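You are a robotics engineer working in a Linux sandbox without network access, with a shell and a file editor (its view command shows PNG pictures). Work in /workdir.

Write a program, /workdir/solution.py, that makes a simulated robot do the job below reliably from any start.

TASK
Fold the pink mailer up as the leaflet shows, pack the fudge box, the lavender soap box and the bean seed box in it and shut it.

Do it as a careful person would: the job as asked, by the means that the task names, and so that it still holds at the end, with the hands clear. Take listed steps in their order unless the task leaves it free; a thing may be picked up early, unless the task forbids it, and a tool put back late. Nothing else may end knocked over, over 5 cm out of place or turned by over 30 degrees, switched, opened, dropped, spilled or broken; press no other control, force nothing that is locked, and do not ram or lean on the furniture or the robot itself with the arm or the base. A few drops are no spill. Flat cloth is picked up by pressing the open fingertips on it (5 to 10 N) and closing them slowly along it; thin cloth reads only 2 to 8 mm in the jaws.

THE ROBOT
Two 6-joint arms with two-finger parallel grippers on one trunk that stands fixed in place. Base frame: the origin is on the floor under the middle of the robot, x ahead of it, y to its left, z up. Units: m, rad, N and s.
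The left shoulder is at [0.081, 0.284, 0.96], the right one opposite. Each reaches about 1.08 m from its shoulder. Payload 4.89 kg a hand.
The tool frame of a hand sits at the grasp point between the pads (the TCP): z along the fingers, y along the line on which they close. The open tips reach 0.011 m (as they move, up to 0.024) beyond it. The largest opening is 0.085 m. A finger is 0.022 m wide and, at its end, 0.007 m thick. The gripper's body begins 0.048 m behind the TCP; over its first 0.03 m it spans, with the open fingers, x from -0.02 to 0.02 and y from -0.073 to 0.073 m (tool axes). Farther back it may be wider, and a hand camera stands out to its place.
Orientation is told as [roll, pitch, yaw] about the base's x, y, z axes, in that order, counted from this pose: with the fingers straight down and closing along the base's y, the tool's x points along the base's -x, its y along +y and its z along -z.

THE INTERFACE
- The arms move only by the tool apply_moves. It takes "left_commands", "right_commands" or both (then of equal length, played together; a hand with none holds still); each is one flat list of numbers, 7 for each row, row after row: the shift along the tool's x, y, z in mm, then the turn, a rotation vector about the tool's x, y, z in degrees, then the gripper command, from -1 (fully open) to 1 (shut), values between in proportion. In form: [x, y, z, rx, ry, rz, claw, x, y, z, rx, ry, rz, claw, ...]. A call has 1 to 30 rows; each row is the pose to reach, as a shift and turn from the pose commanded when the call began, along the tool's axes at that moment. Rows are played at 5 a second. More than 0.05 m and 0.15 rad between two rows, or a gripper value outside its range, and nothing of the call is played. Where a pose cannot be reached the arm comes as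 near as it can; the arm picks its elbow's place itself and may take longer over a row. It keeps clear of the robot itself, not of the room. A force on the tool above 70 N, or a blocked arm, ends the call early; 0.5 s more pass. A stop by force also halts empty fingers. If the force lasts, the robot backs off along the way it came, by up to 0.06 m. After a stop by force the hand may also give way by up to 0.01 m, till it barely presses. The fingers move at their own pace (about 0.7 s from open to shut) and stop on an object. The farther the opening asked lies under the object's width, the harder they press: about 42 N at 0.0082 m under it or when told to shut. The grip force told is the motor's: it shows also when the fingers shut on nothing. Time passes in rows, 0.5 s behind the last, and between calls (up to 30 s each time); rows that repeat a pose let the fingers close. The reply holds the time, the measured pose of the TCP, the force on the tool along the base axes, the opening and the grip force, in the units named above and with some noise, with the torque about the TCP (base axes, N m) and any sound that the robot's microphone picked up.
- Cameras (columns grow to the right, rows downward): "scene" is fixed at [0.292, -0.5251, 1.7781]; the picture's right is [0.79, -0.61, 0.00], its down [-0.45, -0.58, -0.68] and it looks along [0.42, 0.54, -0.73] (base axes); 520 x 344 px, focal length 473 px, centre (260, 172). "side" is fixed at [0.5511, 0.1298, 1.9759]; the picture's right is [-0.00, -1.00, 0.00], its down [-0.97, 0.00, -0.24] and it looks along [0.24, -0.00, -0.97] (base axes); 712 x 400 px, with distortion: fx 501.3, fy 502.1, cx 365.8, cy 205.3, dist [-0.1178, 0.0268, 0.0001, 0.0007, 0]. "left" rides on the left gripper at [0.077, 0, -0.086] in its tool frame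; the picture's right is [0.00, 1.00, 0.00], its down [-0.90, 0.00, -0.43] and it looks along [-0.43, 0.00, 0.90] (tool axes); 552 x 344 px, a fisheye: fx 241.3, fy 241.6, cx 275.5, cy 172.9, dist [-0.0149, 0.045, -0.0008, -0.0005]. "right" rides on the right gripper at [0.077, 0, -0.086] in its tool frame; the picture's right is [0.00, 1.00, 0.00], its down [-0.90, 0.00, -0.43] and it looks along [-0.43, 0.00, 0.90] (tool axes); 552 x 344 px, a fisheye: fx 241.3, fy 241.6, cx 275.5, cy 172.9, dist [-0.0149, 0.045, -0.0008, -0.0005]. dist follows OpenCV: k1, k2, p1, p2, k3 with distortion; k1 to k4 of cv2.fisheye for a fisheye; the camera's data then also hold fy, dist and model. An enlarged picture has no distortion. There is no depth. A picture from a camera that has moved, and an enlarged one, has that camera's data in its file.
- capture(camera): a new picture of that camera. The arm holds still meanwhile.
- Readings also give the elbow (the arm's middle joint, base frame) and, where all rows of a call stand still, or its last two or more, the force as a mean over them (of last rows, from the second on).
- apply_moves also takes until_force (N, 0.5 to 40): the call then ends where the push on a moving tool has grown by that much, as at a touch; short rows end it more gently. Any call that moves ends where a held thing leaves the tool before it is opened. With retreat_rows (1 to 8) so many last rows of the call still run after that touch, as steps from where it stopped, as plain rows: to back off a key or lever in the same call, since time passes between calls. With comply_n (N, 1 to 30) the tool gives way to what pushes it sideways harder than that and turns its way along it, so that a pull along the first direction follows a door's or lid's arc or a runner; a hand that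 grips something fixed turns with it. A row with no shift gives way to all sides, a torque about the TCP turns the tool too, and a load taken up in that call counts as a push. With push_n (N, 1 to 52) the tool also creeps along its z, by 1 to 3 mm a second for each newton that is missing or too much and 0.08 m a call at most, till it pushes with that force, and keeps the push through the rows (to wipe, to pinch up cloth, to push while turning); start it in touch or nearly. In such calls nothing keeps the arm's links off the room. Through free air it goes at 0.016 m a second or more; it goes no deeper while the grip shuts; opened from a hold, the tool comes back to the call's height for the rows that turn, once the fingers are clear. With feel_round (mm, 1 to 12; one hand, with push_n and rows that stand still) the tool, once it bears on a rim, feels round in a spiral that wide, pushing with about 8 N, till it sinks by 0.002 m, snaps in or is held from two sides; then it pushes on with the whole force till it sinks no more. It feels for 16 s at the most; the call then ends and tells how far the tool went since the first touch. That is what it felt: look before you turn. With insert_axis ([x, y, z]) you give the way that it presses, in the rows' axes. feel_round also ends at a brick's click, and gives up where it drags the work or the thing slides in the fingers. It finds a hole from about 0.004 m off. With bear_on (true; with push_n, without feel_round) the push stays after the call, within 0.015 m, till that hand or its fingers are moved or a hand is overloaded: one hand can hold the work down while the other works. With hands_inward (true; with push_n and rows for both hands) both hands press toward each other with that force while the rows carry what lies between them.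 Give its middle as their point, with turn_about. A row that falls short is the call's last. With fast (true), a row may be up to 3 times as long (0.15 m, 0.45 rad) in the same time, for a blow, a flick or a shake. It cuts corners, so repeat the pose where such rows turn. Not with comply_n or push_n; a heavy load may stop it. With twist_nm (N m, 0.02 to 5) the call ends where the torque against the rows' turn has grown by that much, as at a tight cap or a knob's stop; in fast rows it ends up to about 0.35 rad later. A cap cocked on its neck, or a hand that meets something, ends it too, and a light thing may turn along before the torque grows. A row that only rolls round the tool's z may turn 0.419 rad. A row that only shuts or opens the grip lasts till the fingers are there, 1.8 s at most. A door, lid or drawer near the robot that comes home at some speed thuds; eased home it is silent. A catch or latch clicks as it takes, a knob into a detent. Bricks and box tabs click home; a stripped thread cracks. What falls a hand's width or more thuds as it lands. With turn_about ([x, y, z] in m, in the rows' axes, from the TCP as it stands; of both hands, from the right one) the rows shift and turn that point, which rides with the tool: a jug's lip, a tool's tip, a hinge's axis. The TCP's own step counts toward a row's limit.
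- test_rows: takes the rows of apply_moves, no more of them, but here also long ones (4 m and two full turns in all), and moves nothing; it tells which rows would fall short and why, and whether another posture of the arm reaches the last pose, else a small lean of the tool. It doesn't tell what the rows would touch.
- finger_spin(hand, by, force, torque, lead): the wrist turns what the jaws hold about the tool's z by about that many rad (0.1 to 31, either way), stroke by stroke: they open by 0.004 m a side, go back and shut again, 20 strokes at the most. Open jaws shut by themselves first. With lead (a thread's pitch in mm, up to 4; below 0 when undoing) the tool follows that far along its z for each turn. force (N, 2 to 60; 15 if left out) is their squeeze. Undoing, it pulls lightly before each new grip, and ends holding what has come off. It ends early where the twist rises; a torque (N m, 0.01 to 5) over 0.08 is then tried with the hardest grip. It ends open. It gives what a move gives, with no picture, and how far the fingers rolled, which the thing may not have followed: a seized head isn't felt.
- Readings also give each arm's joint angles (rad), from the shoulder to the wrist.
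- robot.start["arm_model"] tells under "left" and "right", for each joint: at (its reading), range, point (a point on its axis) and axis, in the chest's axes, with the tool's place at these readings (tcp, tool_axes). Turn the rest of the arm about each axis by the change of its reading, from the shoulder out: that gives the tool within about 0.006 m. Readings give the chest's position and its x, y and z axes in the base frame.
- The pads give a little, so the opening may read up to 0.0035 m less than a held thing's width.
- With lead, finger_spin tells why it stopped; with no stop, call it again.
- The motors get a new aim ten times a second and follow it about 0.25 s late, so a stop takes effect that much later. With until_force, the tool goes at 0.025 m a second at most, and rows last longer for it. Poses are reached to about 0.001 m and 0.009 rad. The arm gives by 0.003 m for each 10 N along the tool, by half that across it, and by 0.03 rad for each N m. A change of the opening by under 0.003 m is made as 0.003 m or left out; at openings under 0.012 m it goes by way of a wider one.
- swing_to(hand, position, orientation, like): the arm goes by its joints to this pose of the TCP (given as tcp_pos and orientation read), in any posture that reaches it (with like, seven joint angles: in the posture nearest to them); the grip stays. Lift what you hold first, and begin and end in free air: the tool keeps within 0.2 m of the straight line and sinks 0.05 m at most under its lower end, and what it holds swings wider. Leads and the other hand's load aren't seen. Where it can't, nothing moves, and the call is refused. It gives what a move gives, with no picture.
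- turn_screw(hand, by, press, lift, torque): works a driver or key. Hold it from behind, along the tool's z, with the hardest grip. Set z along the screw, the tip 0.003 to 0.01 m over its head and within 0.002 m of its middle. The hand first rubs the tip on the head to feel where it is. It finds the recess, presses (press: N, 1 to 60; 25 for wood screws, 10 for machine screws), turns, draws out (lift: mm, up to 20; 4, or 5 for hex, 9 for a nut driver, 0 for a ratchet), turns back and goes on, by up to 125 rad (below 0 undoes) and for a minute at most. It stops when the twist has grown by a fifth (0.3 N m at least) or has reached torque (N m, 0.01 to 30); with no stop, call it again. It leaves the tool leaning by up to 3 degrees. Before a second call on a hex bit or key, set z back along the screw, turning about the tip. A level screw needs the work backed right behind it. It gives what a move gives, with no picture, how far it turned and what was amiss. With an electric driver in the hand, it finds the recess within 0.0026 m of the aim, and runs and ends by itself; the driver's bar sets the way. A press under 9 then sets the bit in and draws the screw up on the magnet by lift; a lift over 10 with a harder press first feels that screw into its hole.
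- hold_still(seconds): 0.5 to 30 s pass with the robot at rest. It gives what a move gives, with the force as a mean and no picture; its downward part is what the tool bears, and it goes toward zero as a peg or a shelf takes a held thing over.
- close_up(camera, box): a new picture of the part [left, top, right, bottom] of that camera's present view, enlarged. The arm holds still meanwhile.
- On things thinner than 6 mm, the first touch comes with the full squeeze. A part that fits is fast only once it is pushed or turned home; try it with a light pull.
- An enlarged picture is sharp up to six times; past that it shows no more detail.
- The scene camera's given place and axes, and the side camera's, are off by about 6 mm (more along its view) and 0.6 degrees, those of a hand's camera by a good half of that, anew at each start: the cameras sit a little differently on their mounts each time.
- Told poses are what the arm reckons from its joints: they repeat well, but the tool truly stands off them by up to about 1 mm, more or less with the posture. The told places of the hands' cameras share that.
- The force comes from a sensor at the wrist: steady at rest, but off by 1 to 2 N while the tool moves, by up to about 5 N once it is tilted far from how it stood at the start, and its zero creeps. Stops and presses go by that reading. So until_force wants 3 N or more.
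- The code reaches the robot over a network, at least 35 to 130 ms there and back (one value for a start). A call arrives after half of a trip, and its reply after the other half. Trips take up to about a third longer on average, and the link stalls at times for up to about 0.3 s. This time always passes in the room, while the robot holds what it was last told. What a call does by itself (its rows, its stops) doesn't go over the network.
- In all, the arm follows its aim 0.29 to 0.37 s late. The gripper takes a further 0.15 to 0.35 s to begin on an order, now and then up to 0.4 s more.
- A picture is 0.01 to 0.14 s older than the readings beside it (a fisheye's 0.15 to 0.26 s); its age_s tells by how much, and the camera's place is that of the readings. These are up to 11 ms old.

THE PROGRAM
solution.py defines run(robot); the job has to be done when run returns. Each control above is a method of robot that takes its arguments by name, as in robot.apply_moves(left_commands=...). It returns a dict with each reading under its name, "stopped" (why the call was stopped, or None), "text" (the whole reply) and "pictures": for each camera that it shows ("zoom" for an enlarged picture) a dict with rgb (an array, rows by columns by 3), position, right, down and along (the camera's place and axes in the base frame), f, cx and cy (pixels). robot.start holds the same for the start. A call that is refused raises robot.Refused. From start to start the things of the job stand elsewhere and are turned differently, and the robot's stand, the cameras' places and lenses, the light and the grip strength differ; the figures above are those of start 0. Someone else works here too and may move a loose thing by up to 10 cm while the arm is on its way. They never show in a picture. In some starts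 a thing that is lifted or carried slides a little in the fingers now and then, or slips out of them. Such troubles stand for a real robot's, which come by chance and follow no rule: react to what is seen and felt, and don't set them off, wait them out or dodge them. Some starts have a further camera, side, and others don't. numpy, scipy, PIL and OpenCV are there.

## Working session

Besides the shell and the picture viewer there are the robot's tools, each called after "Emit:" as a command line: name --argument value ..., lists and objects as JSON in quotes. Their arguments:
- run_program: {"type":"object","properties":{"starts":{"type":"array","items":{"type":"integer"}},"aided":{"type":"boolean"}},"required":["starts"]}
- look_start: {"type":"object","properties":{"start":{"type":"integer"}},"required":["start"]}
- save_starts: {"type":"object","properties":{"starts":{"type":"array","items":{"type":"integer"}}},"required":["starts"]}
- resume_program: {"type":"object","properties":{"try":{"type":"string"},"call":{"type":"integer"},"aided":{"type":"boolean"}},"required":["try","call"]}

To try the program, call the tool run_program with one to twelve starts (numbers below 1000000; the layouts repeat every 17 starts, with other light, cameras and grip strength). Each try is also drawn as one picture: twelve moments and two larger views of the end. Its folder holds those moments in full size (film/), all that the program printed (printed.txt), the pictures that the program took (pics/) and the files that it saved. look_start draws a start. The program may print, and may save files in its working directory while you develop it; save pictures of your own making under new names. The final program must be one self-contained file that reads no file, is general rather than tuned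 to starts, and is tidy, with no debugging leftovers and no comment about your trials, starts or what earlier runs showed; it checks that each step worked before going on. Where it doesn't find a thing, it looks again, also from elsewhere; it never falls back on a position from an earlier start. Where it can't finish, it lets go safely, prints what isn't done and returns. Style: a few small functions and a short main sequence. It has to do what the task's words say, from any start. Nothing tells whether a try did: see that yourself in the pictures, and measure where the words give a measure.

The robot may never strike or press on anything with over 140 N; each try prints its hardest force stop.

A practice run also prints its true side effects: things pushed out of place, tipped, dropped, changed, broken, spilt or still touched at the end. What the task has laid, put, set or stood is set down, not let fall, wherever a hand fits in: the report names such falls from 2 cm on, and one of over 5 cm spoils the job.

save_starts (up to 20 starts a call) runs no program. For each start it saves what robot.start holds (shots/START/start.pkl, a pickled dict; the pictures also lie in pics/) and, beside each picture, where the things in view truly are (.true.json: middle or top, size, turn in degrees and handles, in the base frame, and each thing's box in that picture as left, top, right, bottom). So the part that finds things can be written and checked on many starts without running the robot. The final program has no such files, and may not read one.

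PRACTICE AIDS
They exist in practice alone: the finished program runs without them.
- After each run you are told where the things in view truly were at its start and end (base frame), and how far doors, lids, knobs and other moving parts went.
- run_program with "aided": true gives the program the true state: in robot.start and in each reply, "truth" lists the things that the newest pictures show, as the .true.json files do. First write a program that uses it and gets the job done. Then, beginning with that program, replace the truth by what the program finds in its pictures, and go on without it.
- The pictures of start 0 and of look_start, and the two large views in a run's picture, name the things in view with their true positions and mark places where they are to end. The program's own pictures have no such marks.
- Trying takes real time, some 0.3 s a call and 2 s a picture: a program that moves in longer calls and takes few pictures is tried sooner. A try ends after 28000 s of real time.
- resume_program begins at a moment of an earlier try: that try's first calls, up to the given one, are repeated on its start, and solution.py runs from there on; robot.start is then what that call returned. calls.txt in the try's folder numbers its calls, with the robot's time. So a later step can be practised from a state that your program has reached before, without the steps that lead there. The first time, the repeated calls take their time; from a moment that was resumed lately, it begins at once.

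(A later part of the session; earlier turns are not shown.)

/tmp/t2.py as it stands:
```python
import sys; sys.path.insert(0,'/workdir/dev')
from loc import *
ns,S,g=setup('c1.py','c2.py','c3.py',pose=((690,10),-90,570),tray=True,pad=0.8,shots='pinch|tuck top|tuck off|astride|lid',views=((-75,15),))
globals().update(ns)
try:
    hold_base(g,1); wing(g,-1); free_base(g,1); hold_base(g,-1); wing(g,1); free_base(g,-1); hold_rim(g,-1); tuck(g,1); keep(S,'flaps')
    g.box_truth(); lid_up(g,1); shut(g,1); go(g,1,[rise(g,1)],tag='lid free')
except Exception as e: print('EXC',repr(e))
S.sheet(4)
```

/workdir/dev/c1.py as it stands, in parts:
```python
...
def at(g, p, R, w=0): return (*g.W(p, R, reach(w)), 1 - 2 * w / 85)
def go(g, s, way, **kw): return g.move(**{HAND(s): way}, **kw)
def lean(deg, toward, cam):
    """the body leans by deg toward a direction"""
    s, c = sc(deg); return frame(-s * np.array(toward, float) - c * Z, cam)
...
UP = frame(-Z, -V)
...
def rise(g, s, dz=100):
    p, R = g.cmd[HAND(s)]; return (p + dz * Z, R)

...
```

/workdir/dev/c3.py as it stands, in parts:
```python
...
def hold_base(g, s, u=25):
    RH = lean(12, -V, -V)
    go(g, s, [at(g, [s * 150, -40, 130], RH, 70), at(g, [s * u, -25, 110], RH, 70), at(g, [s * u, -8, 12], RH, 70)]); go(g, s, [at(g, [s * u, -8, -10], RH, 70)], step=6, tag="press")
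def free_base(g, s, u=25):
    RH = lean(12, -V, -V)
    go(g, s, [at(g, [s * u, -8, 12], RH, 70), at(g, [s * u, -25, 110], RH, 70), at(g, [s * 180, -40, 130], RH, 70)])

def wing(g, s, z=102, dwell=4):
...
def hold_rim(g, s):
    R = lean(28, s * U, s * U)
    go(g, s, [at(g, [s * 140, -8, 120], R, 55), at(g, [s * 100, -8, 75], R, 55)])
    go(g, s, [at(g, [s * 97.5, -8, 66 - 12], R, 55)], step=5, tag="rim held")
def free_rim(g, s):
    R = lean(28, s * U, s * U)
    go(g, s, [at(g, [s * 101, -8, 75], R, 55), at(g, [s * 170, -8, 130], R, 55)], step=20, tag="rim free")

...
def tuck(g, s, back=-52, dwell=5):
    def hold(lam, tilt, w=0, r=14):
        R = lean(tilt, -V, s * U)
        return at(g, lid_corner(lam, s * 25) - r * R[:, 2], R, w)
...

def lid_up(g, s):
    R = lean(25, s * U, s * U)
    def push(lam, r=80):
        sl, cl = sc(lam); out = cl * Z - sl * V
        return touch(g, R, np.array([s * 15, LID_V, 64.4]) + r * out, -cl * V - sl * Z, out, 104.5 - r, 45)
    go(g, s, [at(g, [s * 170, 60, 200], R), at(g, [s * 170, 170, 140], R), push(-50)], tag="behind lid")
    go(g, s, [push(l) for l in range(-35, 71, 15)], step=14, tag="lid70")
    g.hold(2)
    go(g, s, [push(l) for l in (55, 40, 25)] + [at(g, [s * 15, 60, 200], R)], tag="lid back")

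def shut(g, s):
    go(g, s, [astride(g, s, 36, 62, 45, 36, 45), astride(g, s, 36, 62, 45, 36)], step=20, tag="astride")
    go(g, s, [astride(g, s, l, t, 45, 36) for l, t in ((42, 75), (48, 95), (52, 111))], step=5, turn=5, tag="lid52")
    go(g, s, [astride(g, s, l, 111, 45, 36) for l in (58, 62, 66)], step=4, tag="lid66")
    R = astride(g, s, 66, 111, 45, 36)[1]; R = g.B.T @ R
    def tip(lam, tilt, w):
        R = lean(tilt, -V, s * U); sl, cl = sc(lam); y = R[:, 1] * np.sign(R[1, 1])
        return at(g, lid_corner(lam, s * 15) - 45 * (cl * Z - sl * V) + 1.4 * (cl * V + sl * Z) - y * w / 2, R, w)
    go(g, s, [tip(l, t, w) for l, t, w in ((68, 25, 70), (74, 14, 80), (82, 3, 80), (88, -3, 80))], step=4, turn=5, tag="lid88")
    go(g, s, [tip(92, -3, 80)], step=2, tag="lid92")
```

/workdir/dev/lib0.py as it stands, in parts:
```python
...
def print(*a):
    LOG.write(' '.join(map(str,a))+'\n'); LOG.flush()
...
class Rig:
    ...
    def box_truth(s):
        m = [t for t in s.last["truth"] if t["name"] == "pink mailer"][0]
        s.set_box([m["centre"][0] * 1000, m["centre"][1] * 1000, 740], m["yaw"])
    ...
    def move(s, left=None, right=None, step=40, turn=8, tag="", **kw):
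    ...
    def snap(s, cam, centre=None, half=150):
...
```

View /workdir/my/s.png

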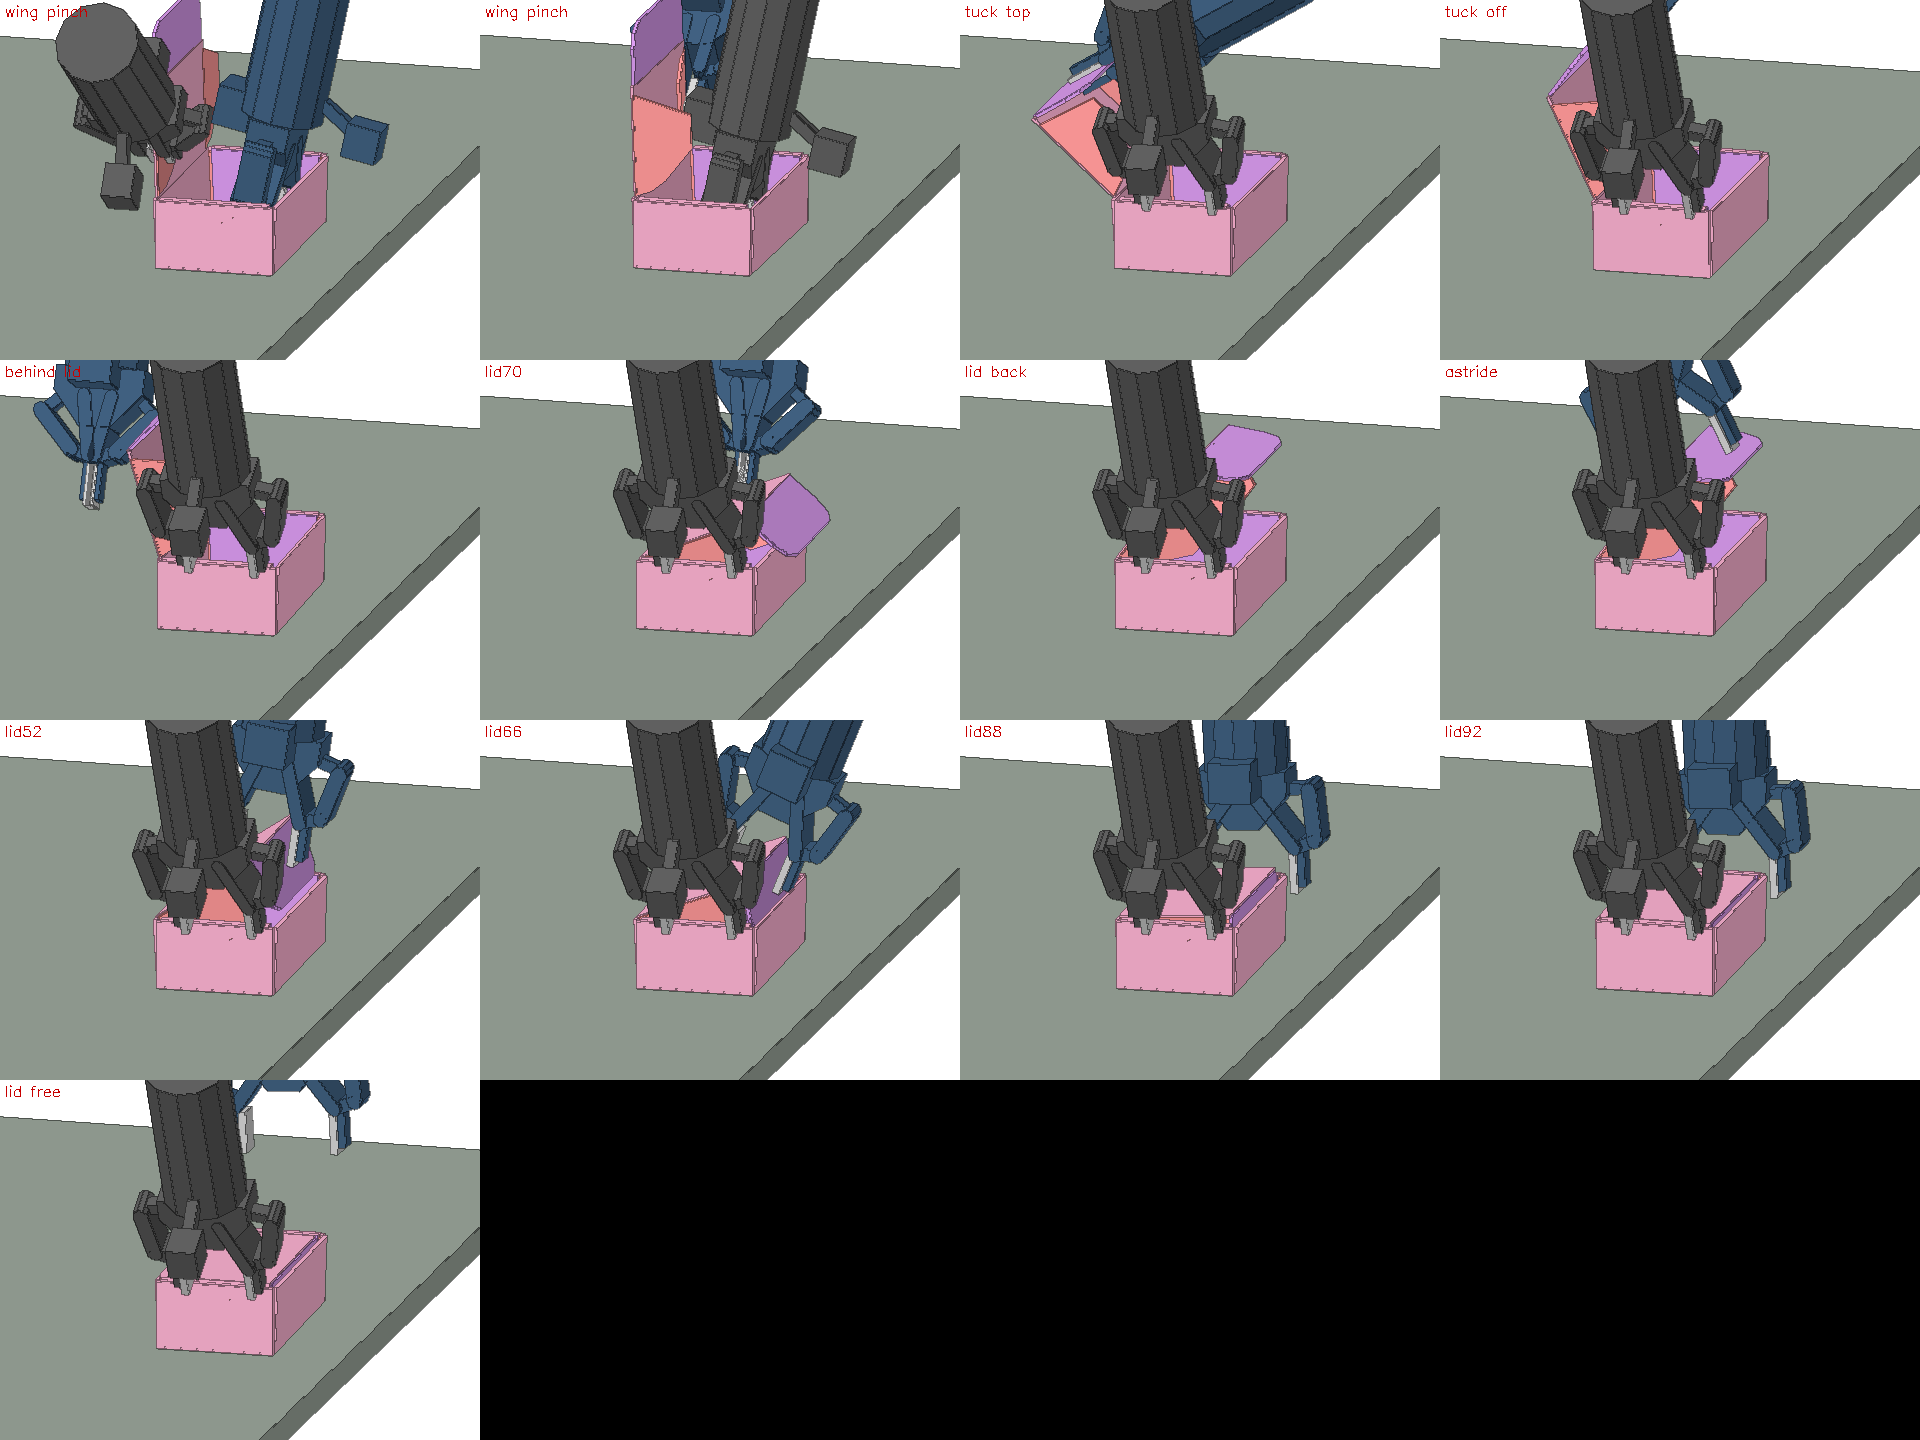

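```bash
cd /workdir/dev; python3 - <<'EOF'
s=open('c3.py').read()
s=s.replace("u=25):","u=12):").replace("RH, 70)","RH, 62)").replace("w=0, r=14","w=0, r=26")
s=s.replace("def lid_up(g, s):\n    R = lean(25, s * U, s * U)","def lid_up(g, s):\n    R = lean(20, s * U, -V)")
s=s.replace("(48, 95), (52, 111)","(47, 98), (50, 119)").replace("l, 111, 45, 36) for l in (58, 62, 66)","l, 119, 45, 36) for l in (55, 60, 64)").replace("(68, 25, 70)","(67, 27, 68)")
open('c3.py','w').write(s)
EOF
python3 /tmp/t2.py | cut -c1-250 | sed -E 's/ base~LinnerW:[0-9]+//; s/ [LR](front|back) ear~[A-Za-z]+:[0-9]+//g'
cat > e18.py <<'EOF'
def main(robot):
    g = Rig(robot); g.box_truth(); g.edge = 570; g.grip = {"left": 1-14/85, "right": 1-14/85}
    def both(dv, dz, gr=None): return {h: [(g.cmd[h][0] + g.B @ np.array([0, dv, dz])+0, g.cmd[h][1], gr if gr is not None else g.grip[h])] for h in ("left", "right")}
    g.move(**both(0, 5), tag="lift"); g.move(**both(85, 0), step=15, tag="in"); g.move(**both(0, -4), tag="down")
    g.move(**both(0, 0, 0.5)); g.move(**both(0, 110), tag="free")
    g.move(left=[at(g,[-200,40,150],UP)], right=[at(g,[200,40,150],UP)])
    g.snap("scene"); g.box_truth()
    hold_base(g,1); wing(g,-1); free_base(g,1); hold_base(g,-1); wing(g,1); free_base(g,-1); g.snap("scene"); g.box_truth()
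    hold_rim(g,-1); tuck(g,1); g.snap("scene"); g.box_truth(); print(g.O, g.B[:,0])
    lid_up(g,1); shut(g,1); go(g,1,[rise(g,1)],tag='lid free'); g.hold(5); free_rim(g,-1); g.hold(20)
EOF
./mk lib0.py c1.py c2.py c3.py e18.py
```

```text
press t=5 rF[ 0.  -0.2 38.5] box[-0.   0.   1.3] y-90.0 t0  | base~Rpad:39
wing ready t=10 lF[0. 0. 0.] box[-0.   0.   1.3] y-90.0 t0  | base~Rpad:39
wing100 t=12 lF[-6.8  2.8 -0. ] box[ 0.1 -0.1  1.3] y-89.9 t0 L=6 LLW=97 | base~Rpad:38 Lbacking~Llid wing:5 backW~Rwall top:0 backW~Lwall top:0 Llid wing~Lpad:7
wing155 t=14 lF[-4.2 -1.3 -0.2] box[ 0.2 -0.1  1.3] y-90.0 t0 L=-3 LLW=147 | base~Rpad:38 Llid wing~Lpad:7 Lpad~lid:2
wing pinch t=15 lF[ 3.1 -1.2 -0.2] box[ 0.2 -0.1  1.3] y-90.0 t0 LLW=170 | base~Rpad:38 Lpad~lid:5 Llid wing~Lpad:5
hold t=19 lF[ 2.7 -1.1 -0.2] rF[ 0.4 -0.1 37.8] box[ 0.2 -0.1  1.3] y-89.9 t0 LLW=170 | 
wing off t=22 lF[0. 0. 0.] box[ 0.2 -0.1  1.3] y-90.0 t0 LLW=99 | base~Rpad:38 Lpad~lid:1 Llid wing~Lpad:4
press t=30 lF[-0.  -0.2 38.5] box[ 0.2 -0.1  1.3] y-90.0 t0 LLW=99 | base~Rpad:34 base~Lpad:39
wing ready t=34 rF[0. 0. 0.] box[ 0.2 -0.1  1.3] y-90.0 t0 LLW=99 | base~Lpad:39
wing100 t=37 rF[6.7 2.6 0.3] box[ 0.1 -0.2  1.3] y-90.0 t0 L=6 RLW=97 LLW=99 | base~Lpad:38 Rbacking~Rlid wing:7 Rlid wing~Rpad:7
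wing155 t=38 rF[ 4.3 -1.4  0.4] box[-0.1 -0.2  1.3] y-90.0 t0 L=-3 RLW=147 LLW=99 | base~Lpad:38 Rlid wing~Rpad:6 lid~Rpad:2
wing pinch t=39 rF[-3.2 -1.2 -0.3] box[-0.  -0.1  1.3] y-90.0 t0 RLW=170 LLW=99 | base~Lpad:38 lid~Rpad:4 Rlid wing~Rpad:5
hold t=43 lF[-0.3 -0.1 37.8] rF[-2.8 -1.1 -0.2] box[ 0.  -0.1  1.3] y-90.0 t0 RLW=170 LLW=99 | 
wing off t=47 rF[0. 0. 0.] box[ 0.  -0.1  1.3] y-90.0 t0 RLW=99 LLW=99 | base~Lpad:38 lid~Rpad:1 Rlid wing~Rpad:3
rim held t=54 lF[-4.4 -0.1 27.2] box[ 0.1 -0.1  1.4] y-90.0 t0 RLW=99 LLW=99 | base~Lpad:34 Lpad~Lwall top:26
tuck ready t=56 rF[0. 0. 0.] box[ 0.4 -0.1  1.4] y-90.0 t0 RLW=99 LLW=99 | Lpad~Lwall top:26
tuck held t=57 rF[ 0.2 -0.3 -0.5] box[ 0.6 -0.1  1.4] y-90.0 t0 RLW=99 LLW=99 | Lpad~Lwall top:26 Rpad~tuck:100
tuck top t=62 rF[0.4 0.5 6.7] box[1.4 0.7 1.3] y-89.6 t0 L=-45 T=108 RLW=99 LLW=99 | Rpad~tuck:118 Lpad~Lwall top:26
hold t=67 lF[-5.1 -0.  24. ] rF[ 0.8 -0.3  5.5] box[1.4 0.6 1.4] y-89.6 t0 L=-45 T=108 RLW=99 LLW=99 | 
tuck back t=69 rF[ 1.2  0.1 -0.3] box[1.7 0.6 1.4] y-89.6 t0 L=-22 T=60 RLW=99 LLW=99 | Rpad~tuck:108 Lpad~Lwall top:25
tuck off t=70 rF[0. 0. 0.] box[1.9 0.6 1.4] y-89.6 t0 L=-23 T=62 RLW=99 LLW=99 | Rpad~tuck:51 Lpad~Lwall top:24
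behind lid t=75 rF[5.5 0.8 4.8] box[ 8.  14.9  7.7] y-80.4 t4 L=-22 T=105 RLW=99 LLW=99 | Lpad~Lwall top:27 Rcamera~tuck:8
lid70 t=79 rF[0.  1.1 2.3] box[ 12.1 -65.7   1.4] y-107.6 t0 L=29 T=62 RLW=99 LLW=99 | Rcamera~tuck:6 Lpad~Lwall top:20 Rpalm~tuck:1 lid~Rlink:3 lid~Rpad:4
hold t=81 lF[0. 0. 0.] rF[0.1 1.1 2.2] box[ 12.1 -65.7   1.4] y-107.6 t0 L=29 T=62 RLW=99 LLW=99 | 
lid back t=83 rF[0. 0. 0.] box[ 10.6 -70.5   1.4] y-106.7 t0 L=22 T=62 RLW=99 LLW=99 | lid~Rpad:2
astride t=86 rF[-0.1  0.3  0.3] box[ 10.7 -70.5   1.4] y-106.7 t0 L=25 T=62 RLW=99 LLW=99 | lid~Rpad:1
lid52 t=88 rF[-0.   0.6  1.9] box[ 12.4 -81.4   1.4] y-105.5 t0 L=34 T=62 RLW=99 LLW=99 | lid~Rpad:2 lid~Rbacking:4 lid~Rcoupler:2
lid66 t=90 rF[-0.8 -0.6 11.9] box[ 14.8 -90.2   1.4] y-103.9 t0 L=58 T=62 RLW=99 LLW=99 | lid~Rcoupler:5 lid~Rbacking:10
lid88 t=93 rF[-0.7  2.4  5.9] box[  15.3 -123.8    1.2] y-103.9 t3 L=69 T=62 RLW=99 LLW=99 | lid~Rbacking:10 lid~Rpad:44 backW~Rwall top:7 backW~Lwall top:7 backW~RinnerW:3 backW~LinnerW:3 frontW~tuck:5
lid92 t=94 rF[-1.   3.4  7.8] box[  15.3 -123.9    1.2] y-103.9 t2 L=76 T=62 RLW=99 LLW=99 | lid~Rpad:8
lid free t=95 rF[0. 0. 0.] box[   29.9  -361.8 -2237.4] y-52.9 t27 L=48 T=62 RLW=99 LLW=99 | lid~Rpad:8
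```

Emit:
resume_program --try "026_start10" --call 93 --aided true

```text
start 10: the program ran to its end; ended at 425 s after 51 calls; force stops 0; side effects: none; picture: runs/027_start10/film.png
truly, at the start (base frame, m): pink mailer middle [0.731, 0.028, 0.741], turned -87.0 degrees; fudge box middle [0.695, 0.374, 0.749], turned 166.0 degrees; pink mailer inside top [0.735, 0.028, 0.743], turned -87.0 degrees; lavender soap box middle [0.653, -0.233, 0.749], turned 126.0 degrees; bean seed box middle [0.785, -0.421, 0.749], turned -78.0 degrees; pink mailer left inner wall middle [0.721, 0.227, 0.741], turned to 0.0 degrees (shut 90.0, open 0.0); pink mailer left front ear middle [0.641, 0.142, 0.741], turned to -0.0 degrees (shut 90.0, open 0.0); pink mailer left wall top middle [0.722, 0.192, 0.741], turned to 0.0 degrees (shut 90.0, open 0.0); pink mailer left outer wall middle [0.724, 0.158, 0.741], turned to -0.0 degrees (shut 90.0, open 0.0); pink mailer left back ear middle [0.809, 0.151, 0.741], turned to 0.0 degrees (shut 90.0, open 0.0); pink mailer front wall middle [0.646, 0.023, 0.741], turned to 0.0 degrees (shut 90.0, open 0.0); pink mailer right inner wall middle [0.742, -0.171, 0.741], turned to 0.0 degrees (shut 90.0, open 0.0); pink mailer right front ear middle [0.654, -0.095, 0.741], turned to -0.0 degrees (shut 90.0, open 0.0); pink mailer right wall top middle [0.74, -0.137, 0.741], turned to 0.0 degrees (shut 90.0, open 0.0); pink mailer right outer wall middle [0.738, -0.102, 0.741], turned to -0.0 degrees (shut 90.0, open 0.0); pink mailer back wall middle [0.817, 0.032, 0.741], turned to -0.0 degrees (shut 90.0, open 0.0)
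truly, at the end (base frame, m): pink mailer middle [0.698, 0.028, 0.741], turned -86.0 degrees; fudge box middle [0.695, 0.374, 0.749], turned 166.0 degrees; pink mailer inside top [0.702, 0.028, 0.743], turned -86.0 degrees; lavender soap box middle [0.649, -0.236, 0.749], turned 136.0 degrees; bean seed box middle [0.785, -0.421, 0.749], turned -78.0 degrees; pink mailer left wall top middle [0.692, 0.123, 0.805], turned to 81.7 degrees (shut 90.0, open 0.0); pink mailer lid middle [0.699, 0.028, 0.803], turned to 90.5 degrees (shut 90.0, open 0.0); pink mailer left outer wall middle [0.691, 0.126, 0.773], turned to 89.6 degrees (shut 90.0, open 0.0); pink mailer tuck flap middle [0.647, 0.025, 0.774], turned to 89.1 degrees (shut 90.0, open 0.0); pink mailer left inner wall middle [0.692, 0.119, 0.775], turned to 97.6 degrees (shut 90.0, open 0.0); pink mailer left lid wing middle [0.694, 0.111, 0.781], turned to 99.1 degrees (shut 90.0, open 0.0); pink mailer front wall middle [0.644, 0.024, 0.773], turned to 89.4 degrees (shut 90.0, open 0.0); pink mailer left front ear middle [0.661, 0.121, 0.772], turned to 89.5 degrees (shut 90.0, open 0.0); pink mailer right wall top middle [0.704, -0.067, 0.805], turned to 80.3 degrees (shut 90.0, open 0.0); pink mailer left back ear middle [0.721, 0.125, 0.771], turned to 89.5 degrees (shut 90.0, open 0.0); pink mailer right lid wing middle [0.704, -0.055, 0.781], turned to 100.7 degrees (shut 90.0, open 0.0)
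truly, parts that move: pink mailer left inner wall turns from 90 (shut) to 0 (open) degrees: 0 at the start, 0 to 109.3 on the way, 97.6 at the end; pink mailer left front ear turns from 90 (shut) to 0 (open) degrees: -0 at the start, -22.8 to 153.1 on the way, 89.5 at the end; pink mailer left wall top turns from 90 (shut) to 0 (open) degrees: 0 at the start, -0.1 to 99.5 on the way, 81.7 at the end; pink mailer left outer wall turns from 90 (shut) to 0 (open) degrees: -0 at the start, -0 to 90.4 on the way, 89.6 at the end; pink mailer left back ear turns from 90 (shut) to 0 (open) degrees: 0 at the start, -24.2 to 145.4 on the way, 89.5 at the end; pink mailer front wall turns from 90 (shut) to 0 (open) degrees: 0 at the start, -1.1 to 144.6 on the way, 89.4 at the end; pink mailer right inner wall turns from 90 (shut) to 0 (open) degrees: 0 at the start, 0 to 109.1 on the way, 99 at the end; pink mailer right front ear turns from 90 (shut) to 0 (open) degrees: -0 at the start, -22.8 to 150.9 on the way, 89.5 at the end
```

```bash
cd /workdir; dev/lg 027 . 300 | sed -E 's/ [LR][OI]W=[0-9]+//g; s/ [LR]WT=[0-9]+//g' | cut -c1-200; dev/mont - 3 1
```

```text
== runs/027_start10
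#1 lift t=273/544 | l [-95.8 0.1 7.2] F[0.9 0.3 1.1] op9.2 ff12 | r [94.7 -0.5 8.1] F[-1.2 -1.2 -2.2] op9.2 ff12 | box[-0. -1. 5.] yaw-89.0
#2 in t=276/550 | l [-95.5 86.4 7.4] F[-2.3 -1.3 0.9] op9.2 ff12 | r [94.7 84.6 8.7] F[2.2 -0.2 -1.4] op9.2 ff12 | box[0.5 85. 6. ] yaw-89.0
#3 down t=277/552 | l [-95.3 86.5 3.9] F[-1.4 -0.6 2.1] op9.2 ff13 | r [94.8 84.9 5.3] F[0.8 -0.3 -1.1] op9.2 ff11 | box[0.5 85. 2. ] yaw-89.0
#5 free t=280/557 | l [-94.7 86.9 113.3] F[-0.1 -0.8 0. ] op21.5 | r [94.2 83.9 114.6] F[-0.5 -0.5 -0.9] op21.5 | box[1.5 85. 1. ] yaw-89.0
#9 press t=286/566 | r [11. -7.2 -0.9] e[-1.1 -0.4 14.3] F[0.9 -6.3 27.7] op63.6 ff11 | box[0. 0. 1.] yaw-89.0 FW=89 BW=89
#10 wing ready t=292/576 | l [-106.9 92.3 101.2] F[-2.7 -1.2 0.6] | box[0. 1. 1.] yaw-89.0 FW=89 BW=89
#11 wing100 t=295/581 | l [-86.3 54.5 98.9] F[-4.8 -1.7 2. ] op60.7 | box[0. 1. 1.] yaw-89.0 LLW=99 FW=89 BW=91
#12 wing155 t=296/585 | l [-60.9 52.5 100.7] F[-4.3 -1.5 0.4] op24.8 | box[0. 1. 1.] yaw-89.0 LLW=153 FW=89 BW=90 L=-2
#13 wing pinch t=298/588 | l [-63.1 54.9 101.3] F[-0.8 -2.1 0.5] op8.5 | box[0. 1. 1.] yaw-89.0 LLW=170 FW=89 BW=89 L=-1
#14 hold t=303/596 | l [-63.2 55. 101.3] F[-1.3 -1.4 0.3] op8.5 | r [11. -6.7 -0.8] e[-1.1 -0. 14.4] F[0.9 -5.3 26.9] op63.6 ff10 | box[0. 1. 1.] yaw-89.0 LLW=170 FW=89 BW=89 L=-1
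#15 wing off t=306/601 | l [-196.6 41.5 159. ] F[-2.1 -1.3 0.3] op59.9 | box[0. 1. 1.] yaw-89.0 FW=90 BW=89
#19 press t=318/613 | l [-11.3 -7.5 -1.1] e[0.9 -0.4 14.2] F[-2.9 -9.3 30. ] op64.8 ff13 | box[0. 1. 1.] yaw-89.0 FW=90 BW=89
#20 wing ready t=323/623 | r [106.7 93.6 102.1] F[-0.9 -0.9 0.1] | box[0. 2. 1.] yaw-89.0 FW=90 BW=89
#21 wing100 t=326/629 | r [86.4 55.1 99.6] F[2. -0.7 1.7] op59.9 | box[0. 2. 1.] yaw-89.0 RLW=97 FW=90 BW=91
#22 wing155 t=328/633 | r [60.6 53.1 102. ] F[0.8 -1.1 0.1] op25.2 | box[0. 2. 1.] yaw-89.0 RLW=154 FW=90 BW=90 L=-2
#23 wing pinch t=329/637 | r [62.5 56.3 102.8] F[-2.6 -1.2 1.8] op7.0 ff3 | box[0. 2. 1.] yaw-89.0 RLW=172 FW=90 BW=89 L=-1
#24 hold t=334/646 | l [-11.5 -6.8 -0.7] e[0.6 0.2 14.6] F[-1.2 -6.6 28.9] op64.0 ff12 | r [62.6 56.3 102.8] F[-2. -1. 1.8] op7.0 ff2 | box[0. 2. 1.] yaw-89.0 RLW=172 FW=90 BW=89 L=-1
#25 wing off t=337/653 | r [196.3 41.2 159.2] F[-0.6 -1. -0.4] op60.3 | box[0. 2. 1.] yaw-89.0 FW=90 BW=89
#30 rim held t=347/665 | l [-96. -7.2 62.4] e[-0.6 0.8 11.6] F[-3.5 -3.8 25.4] op55.9 ff7 | box[0. 0. 1.] yaw-89.0 LLW=99 FW=90 L=-1 BW=89 RLW=101
#31 tuck ready t=351/672 | r [24.4 60.3 194.6] F[-0.2 -0.9 -0.2] op30.3 | box[0. 0. 1.] yaw-89.0 TF=1 LLW=99 L=-1 RLW=101 FW=90 BW=89
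#32 tuck held t=353/675 | r [25.8 59.9 195.1] F[-0.3 -1.3 -0.3] op3.3 ff29 | box[0. 0. 1.] yaw-89.0 TF=2 LLW=99 L=-2 RLW=101 FW=90 BW=89
#33 tuck top t=358/690 | r [25.4 116.9 146.7] e[0.5 0.4 4. ] F[2.3 -3. 4.1] op3.0 ff29 | box[0. 1. 1.] yaw-89.0 TF=108 L=-46 RLW=101 LLW=99 FW=90 BW=86
#34 hold t=363/703 | l [-96.5 -7. 61.5] e[-1.1 0.9 10.8] F[-4.1 -3. 23.8] op55.9 ff6 | r [25.5 117. 146.3] e[0.6 0.5 3.6] F[2.2 -2.5 3.6] op3.0 ff29 | box[0. 1. 1.] yaw-89.0 TF=108 L=-46 RLW=101 LLW=9
#35 tuck back t=366/711 | r [25.5 85.3 180.6] F[2.5 -0.9 -0.1] op3.0 ff30 | box[0. 1. 2.] yaw-89.0 TF=61 LLW=99 L=-25 RLW=101 FW=90 BW=89
#36 tuck off t=367/714 | r [25.7 48.6 231.2] F[0.7 -2.2 -1.1] op40.0 | box[0. 1. 1.] yaw-89.0 LLW=99 TF=61 FW=90 BW=89 L=-25 RLW=101
[693. 31. 740.] [0. -1. 0.]
#38 behind lid t=372/728 | r [15.3 148.6 79.4] F[2.1 -0.7 1.7] | box[3.1 4.9 3. ] yaw-86.0 tilt1 L=-33 LLW=99 TF=96 RLW=101 BW=89 FW=90
#39 lid70 t=377/740 | r [15. -15.9 99.4] F[0.2 1.5 1.5] | box[3.1 4.9 1. ] yaw-86.0 LLW=99 L=68 TF=62 RLW=101 FW=90
#40 hold t=380/746 | l [-95.3 -7. 60.4] e[0.2 1.8 9.6] F[-1.5 -0.5 21.4] op55.9 ff6 | r [15. -16. 99.3] F[-0.9 0.6 2. ] | box[3.1 4.9 1. ] yaw-87.0 LLW=99 L=68 TF=62 RLW=101 FW=90
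#41 lid back t=381/751 | r [15.4 60.3 199.9] F[-0.3 -0.5 -0.8] | box[3.1 4.9 1. ] yaw-87.0 LLW=99 L=38 TF=62 FW=90 BW=91 RLW=101
#42 astride t=385/761 | r [15.3 -12.8 123.2] F[-1.2 1.1 -0.5] op71.0 | box[3.1 4.9 1. ] yaw-86.0 LLW=99 TF=62 L=38 RLW=101 FW=90
#43 lid52 t=388/768 | r [14.7 -10.8 100.3] e[-0.2 -0.8 2.1] F[0.1 -4.6 2.4] op45.1 ff2 | box[3.1 4.9 1. ] yaw-86.0 LLW=99 TF=109 L=55 RLW=101 FW=90
#44 lid66 t=390/774 | r [15.2 -17.3 83. ] F[1.2 -5.6 2. ] op45.1 | box[3.1 4.9 1. ] yaw-86.0 TF=109 LLW=99 L=68 FW=90 RLW=101
#45 lid88 t=393/781 | r [14.8 -43.6 60.5] F[-0.5 -0.6 2.1] op79.9 | box[3.1 4.9 1. ] yaw-86.0 TF=93 LLW=99 L=86 FW=89 RLW=101
#46 lid92 t=394/784 | r [14.8 -43.7 56.1] F[0.3 -1.1 2. ] op79.9 | box[3.1 4.9 1. ] yaw-86.0 TF=89 FW=89 LLW=99 L=90 RLW=101
#47 lid free t=396/787 | r [15.9 -43.5 154.6] F[-0.2 -0.2 -0.9] op79.9 | box[3.1 4.9 1. ] yaw-86.0 LLW=99 L=90 TF=89 FW=89 BW=91
#48 hold t=402/798 | l [-96.1 -6.9 59.9] e[-0.6 1.9 9.1] F[-2. 0. 19.3] op55.9 ff5 | r [15.8 -43.5 154.7] F[-0.3 0. -1.1] op79.9 | box[3.1 4.9 1. ] yaw-86.0 LLW=99 L=90 TF=89 FW=89 BW=91
#50 rim free t=404/802 | l [-168.2 -7.9 126.8] F[-1.2 -1.1 0.1] op54.0 | box[3.1 4.9 1. ] yaw-86.0 L=90 TF=89 LLW=99 FW=89 RLW=101
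#51 hold t=425/818 | l [-168.1 -7.9 126.8] F[-1.4 -0.9 0. ] op54.0 | r [15.7 -43.2 154.5] F[-0.2 -0.2 -1. ] op79.9 | box[3.1 4.9 1. ] yaw-86.0 L=90 TF=89 LLW=99 FW=89 RLW=101
(344, 1560, 3)
```

View /workdir/runs/027_start10/film.png

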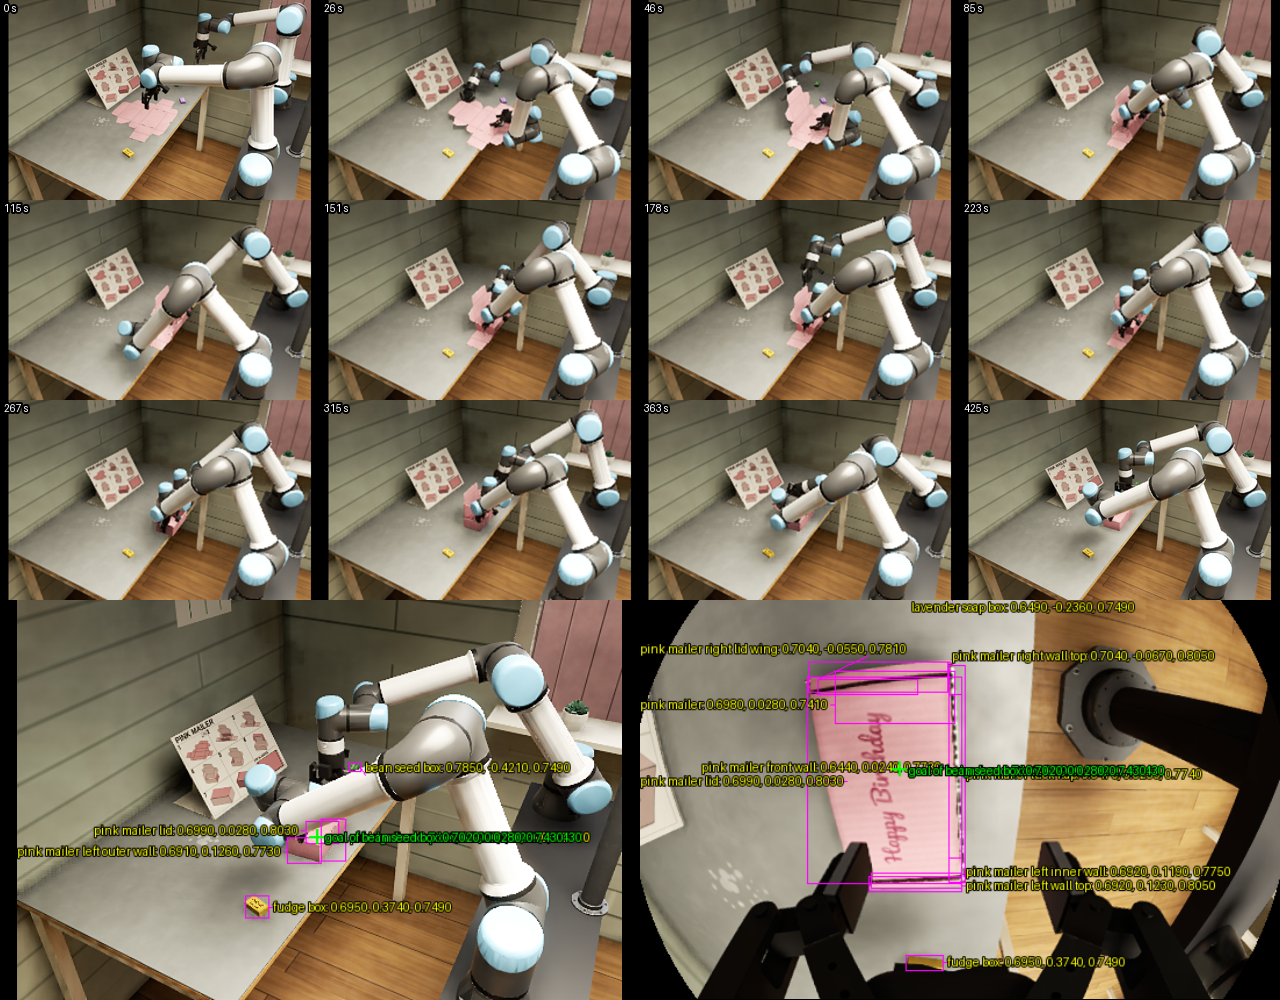

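```bash
cd /workdir; cat dev/e1.py dev/e2.py; for r in 002 003 004; do ls runs/${r}*; (cat runs/${r}*/log.txt 2>/dev/null || cat runs/${r}*/printed.txt) | cut -c1-200 | head -24; done
```

```text
def run(robot):
    g = Rig(robot); g.box_truth()
    RL = frame([0.35,0,-1],[0,-1,0]); RR = frame([0,0,-1],[0,-1,0])
    r = g.move(left=[(*g.W([-30,0,120],RL),1)], right=[(*g.W([245,0,120],RR),1)], tag="above")
    print(r["text"]); print(r.keys(), r["pictures"].keys())
    g.move(left=[g.W([40,0,15],RL)], right=[g.W([245,0,15],RR)], tag="near")
    r=g.move(right=[g.W([245,0,-6],RR)], until_force=3, step=2, tag="touch table"); print(r["text"])
    g.hold()
    g.move(right=[g.W([245,0,5],RR)], tag="up")
    r=g.move(left=[g.W([40,0,-6],RL)], until_force=6, step=2, tag="touch base")
    g.hold()
    g.snap("scene",[100,0,30],200)
    g.snap("right")
    g.move(right=[g.W([241,0,0.5],RR)], tag="down")
    for u in (239,238,237,236,235):
        g.move(right=[g.W([u,0,0.5],RR)], tag="in")
    for a in (3,6,10,15,20):
        a=np.radians(a)
        g.move(right=[g.W([98.3+7+130*np.cos(a),0,0.5+130*np.sin(a)],RR)], step=3, tag="lift")
    g.snap("scene",[100,0,30],200)
    g.log("end")
def run(robot):
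    g = Rig(robot); g.box_truth()
    RL = frame([0.45,0,-1],[-1,0,0]); RR = frame([0,0,-1],[1,0,0])
    g.move(left=[(*g.W([-30,30,120],RL),1)], right=[(*g.W([50,-135,120],RR),1)], tag="above")
    g.move(left=[g.W([-20,30,12],RL)], right=[g.W([50,-130,8],RR)], tag="near")
    g.move(left=[g.W([-20,30,-6],RL)], until_force=6, step=2, tag="touch base")
    p,R=g.cmd["left"]; g.move(left=[(p-[0,0,4],R)], step=2, tag="press")
    g.move(right=[g.W([50,-127,0.8],RR)], tag="down")
    g.move(right=[g.W([50,-110,0.8],RR)], until_force=5, step=1, tag="in")
    g.hold()
    v0=g.L(g.cmd["right"])[0][1]+0.6
    g.move(right=[g.W([50,v0,0.8],RR)], tag="more")
    r=-v0-7-54
    print("radius",r)
    for a in (2,4,7,10,15,20,30,40,50,60):
        a=np.radians(a)
        g.move(right=[g.W([50,-54-7-r*np.cos(a),0.8+r*np.sin(a)*(1 if a<0.2 else 0.9)],RR)], step=2, tag="lift")
    g.snap("scene",[0,0,30],200)
    g.snap("side",[0,0,30],200)
    g.move(right=[g.W([50,-130,45],RR)], step=10, tag="release")
    g.hold(3)
    g.snap("scene",[0,0,30],200)
calls.txt
film
film.png
pics
printed.txt
solution.py
[{"name": "pink mailer", "centre": [0.796, 0.148, 0.741], "size": [0.196, 0.108, 0.003], "yaw": -77.0, "tilt": 0, "foot_top_z": [0.74, 0.743]}, {"name": "fudge box", "centre": [0.816, 0.474, 0.749], "
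3.19 times; it has an f, cx and cy of its own
{'position': array([0.5511, 0.1298, 1.9759]), 'right': array([-0.0047, -1.    ,  0.    ]), 'down': array([-0.9707,  0.0046, -0.2403]), 'along': array([ 0.2403, -0.0011, -0.9707]), 'f': 1599.9, 'cx': 3
[{"name": "pink mailer", "centre": [0.796, 0.148, 0.741], "size": [0.196, 0.108, 0.003], "yaw": -77.0, "tilt": 0, "foot_top_z": [0.74, 0.743]}, {"name": "fudge box", "centre": [0.816, 0.474, 0.749], "
calls.txt
film
film.png
pics
printed.txt
solution.py
#1 above t=2 | l tip[-29.9   0.1 120.1] err[0.2 0.1 0.1] F[-0.8 -0.5  0.2] op0.0 | r tip[244.1   0.3 120.1] err[-0.9  0.3  0.1] F[-0.2  0.   0.2] op0.0
      box[0. 0. 1.] yaw-87.0 tilt0 RIW=0 RWT=0 LOW=-0 FW=0 BW=-0 LFE=-0 ROW=-0 LBE=0 LWT=0 RFE=-0 RBE=0
time: 2.2
left_tcp_pos: [0.7291, 0.0657, 0.8828]
left_orientation: [-0.335, -0.002, 0.049]
left_contact_force: [-0.5, 0.8, 0.2]
left_torque: [-0.11, -0.06, 0.03]
left_opening: 0.0
left_finger_force: 25.4
left_joint angles: [0.204, 0.672, 0.0, 1.407, 2.166, 1.246, 0.267]
left_elbow: [0.317, 0.36, 1.2931]
right_tcp_pos: [0.7441, -0.2157, 0.8841]
right_orientation: [0.0, 0.001, 0.054]
right_contact_force: [0.0, 0.2, 0.2]
right_torque: [-0.02, -0.01, 0.0]
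right_opening: 0.0
right_finger_force: 27.2
right_joint angles: [0.101, 0.634, 0.0, 1.403, 2.035, 1.571, 0.047]
right_elbow: [0.3098, -0.3881, 1.3029]
left joints allow a turn about the tool's z of: [3.316, -2.793]
right joints allow a turn about the tool's z of: [2.967, -2.967]
chest position: [-0.0001, 0.0001, 0.96]
chest axes: [[1.0, 0.0, 0.0], [0.0, 1.0, 0.0], [0.0, 0.0, 1.0]]
dict_keys(['stopped', 'text', 'time', 'left_tcp_pos', 'left_orientation', 'left_contact_force', 'left_torque', 'left_opening', 'left_finger_force', 'left_joint angles', 'left_elbow', 'right_tcp_pos', 
calls.txt
film
film.png
log.txt
pics
printed.txt
solution.py
#1 above t=3 | l [-29.8  30.4 119.4] e[ 0.2  0.4 -0.6] F[-0.9 -0.5  0.4] op0.0 | r [  49.7 -135.2  120.1] e[-0.4 -0.2  0.1] F[ 0.6 -0.1  0.1] op0.0 | box[0. 0. 1.] yaw-87.0 tilt0 
#2 near t=5 | l [-20.6  30.3  12.2] e[-0.7  0.3  0.2] F[-1.1 -0.1  0.4] op0.0 | r [  50.  -129.8    7.8] e[-0.   0.2 -0.2] F[ 0.1 -0.1  0.4] op0.0 | box[0. 0. 1.] yaw-87.0 tilt0 
#3 touch base t=6 | l [-20.5  30.6   8.2] e[0. 0. 0.] F[-1.1 -1.   1.7] op0.0 STOP row 5 (left hand): the force on the tool changed by as much as was as | box[0. 0. 1.] yaw-87.0 tilt0 
#4 press t=7 | l [-20.5  30.6   8. ] e[0.  0.  3.8] F[-1.3 -2.7  8.4] op0.0 | box[0. 0. 1.] yaw-87.0 tilt0 
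#5 down t=8 | r [  49.6 -127.5    0.9] e[-0.5 -0.5  0.1] F[ 0.2 -0.2  0.5] op0.0 | box[0. 0. 1.] yaw-87.0 tilt0 
#6 in t=11 | r [  49.8 -119.8    3. ] e[0. 0. 0.] F[-0.2 -0.1  2.7] op0.0 STOP row 10 (right hand): the force on the tool changed by as much as was  | box[0. 0. 2.] yaw-87.0 tilt0 
#7 hold t=12 | l [-20.5  30.6   8.2] e[0. 0. 4.] F[-0.9 -0.3  1.9] op0.0 | r [  49.7 -119.9    2.9] e[-0.  -0.1 -0.1] F[-0.8  0.6  3.3] op0.0 | box[0. 0. 2.] yaw-87.0 tilt0 
#8 more t=14 | r [  49.8 -119.9    2.5] e[-0.3 -0.7  1.7] F[ 1.  -3.1  7.8] op0.0 | box[0. 0. 2.] yaw-87.0 tilt0 
radius 58.217253863372136
#9 lift t=15 | r [  49.8 -119.8    2.8] e[-0.3 -0.7 -0. ] F[ 0.5 -1.8  4.9] op0.0 | box[0. 0. 2.] yaw-87.0 tilt0 
#10 lift t=16 | r [  49.8 -119.9    3. ] e[-0.3 -0.8 -1.9] F[ 0.4 -1.4  2.4] op0.0 | box[0. 0. 2.] yaw-87.0 tilt0 
#11 lift t=17 | r [  50.3 -119.7    5.7] e[ 0.2 -0.9 -2.2] F[-0.4 -0.2 -0.2] op0.0 | box[0. 0. 2.] yaw-87.0 tilt0 
#12 lift t=18 | r [  50.2 -119.7    8.4] e[ 0.1 -1.4 -2.5] F[-0.1 -0.2 -0.7] op0.0 | box[0. 0. 2.] yaw-87.0 tilt0 
#13 lift t=19 | r [  50.4 -117.7   12.2] e[ 0.3 -0.5 -2.2] F[-0.  -0.4 -0.3] op0.0 | box[0. 0. 2.] yaw-87.0 tilt0 
#14 lift t=21 | r [  49.9 -116.4   16. ] e[-0.2 -0.7 -2.7] F[ 0.3  0.1 -0.5] op0.0 | box[0. 0. 2.] yaw-87.0 tilt0 
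#15 lift t=22 | r [  50.  -112.2   24.2] e[-0.1 -0.7 -2.8] F[ 0.   0.1 -0.4] op0.0 | box[0. 0. 2.] yaw-87.0 tilt0 
#16 lift t=24 | r [  50.3 -106.2   32.3] e[ 0.2 -0.6 -2.2] F[ 0.5 -0.6 -0.8] op0.0 | box[0. 0. 2.] yaw-87.0 tilt0 
#17 lift t=26 | r [ 50.3 -99.9  38.3] e[ 0.2 -1.4 -2.6] F[ 0.2 -0.2 -0.7] op0.0 | box[0. 0. 2.] yaw-87.0 tilt0 
#18 lift t=28 | r [ 50.1 -90.9  43.4] e[ 0.  -0.8 -2.8] F[-0.2 -0.2 -0.4] op0.0 | box[0. 0. 2.] yaw-87.0 tilt0 
#21 release t=30 | r [  50.7 -131.1   42.4] e[ 0.6 -1.1 -2.6] F[ 0.1  0.6 -0.4] op0.0 | box[0. 0. 2.] yaw-87.0 tilt0 
#22 hold t=33 | l [-20.7  30.6   8.2] e[-0.1  0.   4. ] F[-1.3 -0.7  1.5] op0.0 | r [  50.6 -131.    42.3] e[ 0.5 -1.  -2.7] F[ 0.3  0.9 -0.4] op0.0 | box[0. 0. 1.] yaw-87.0 tilt0 
```

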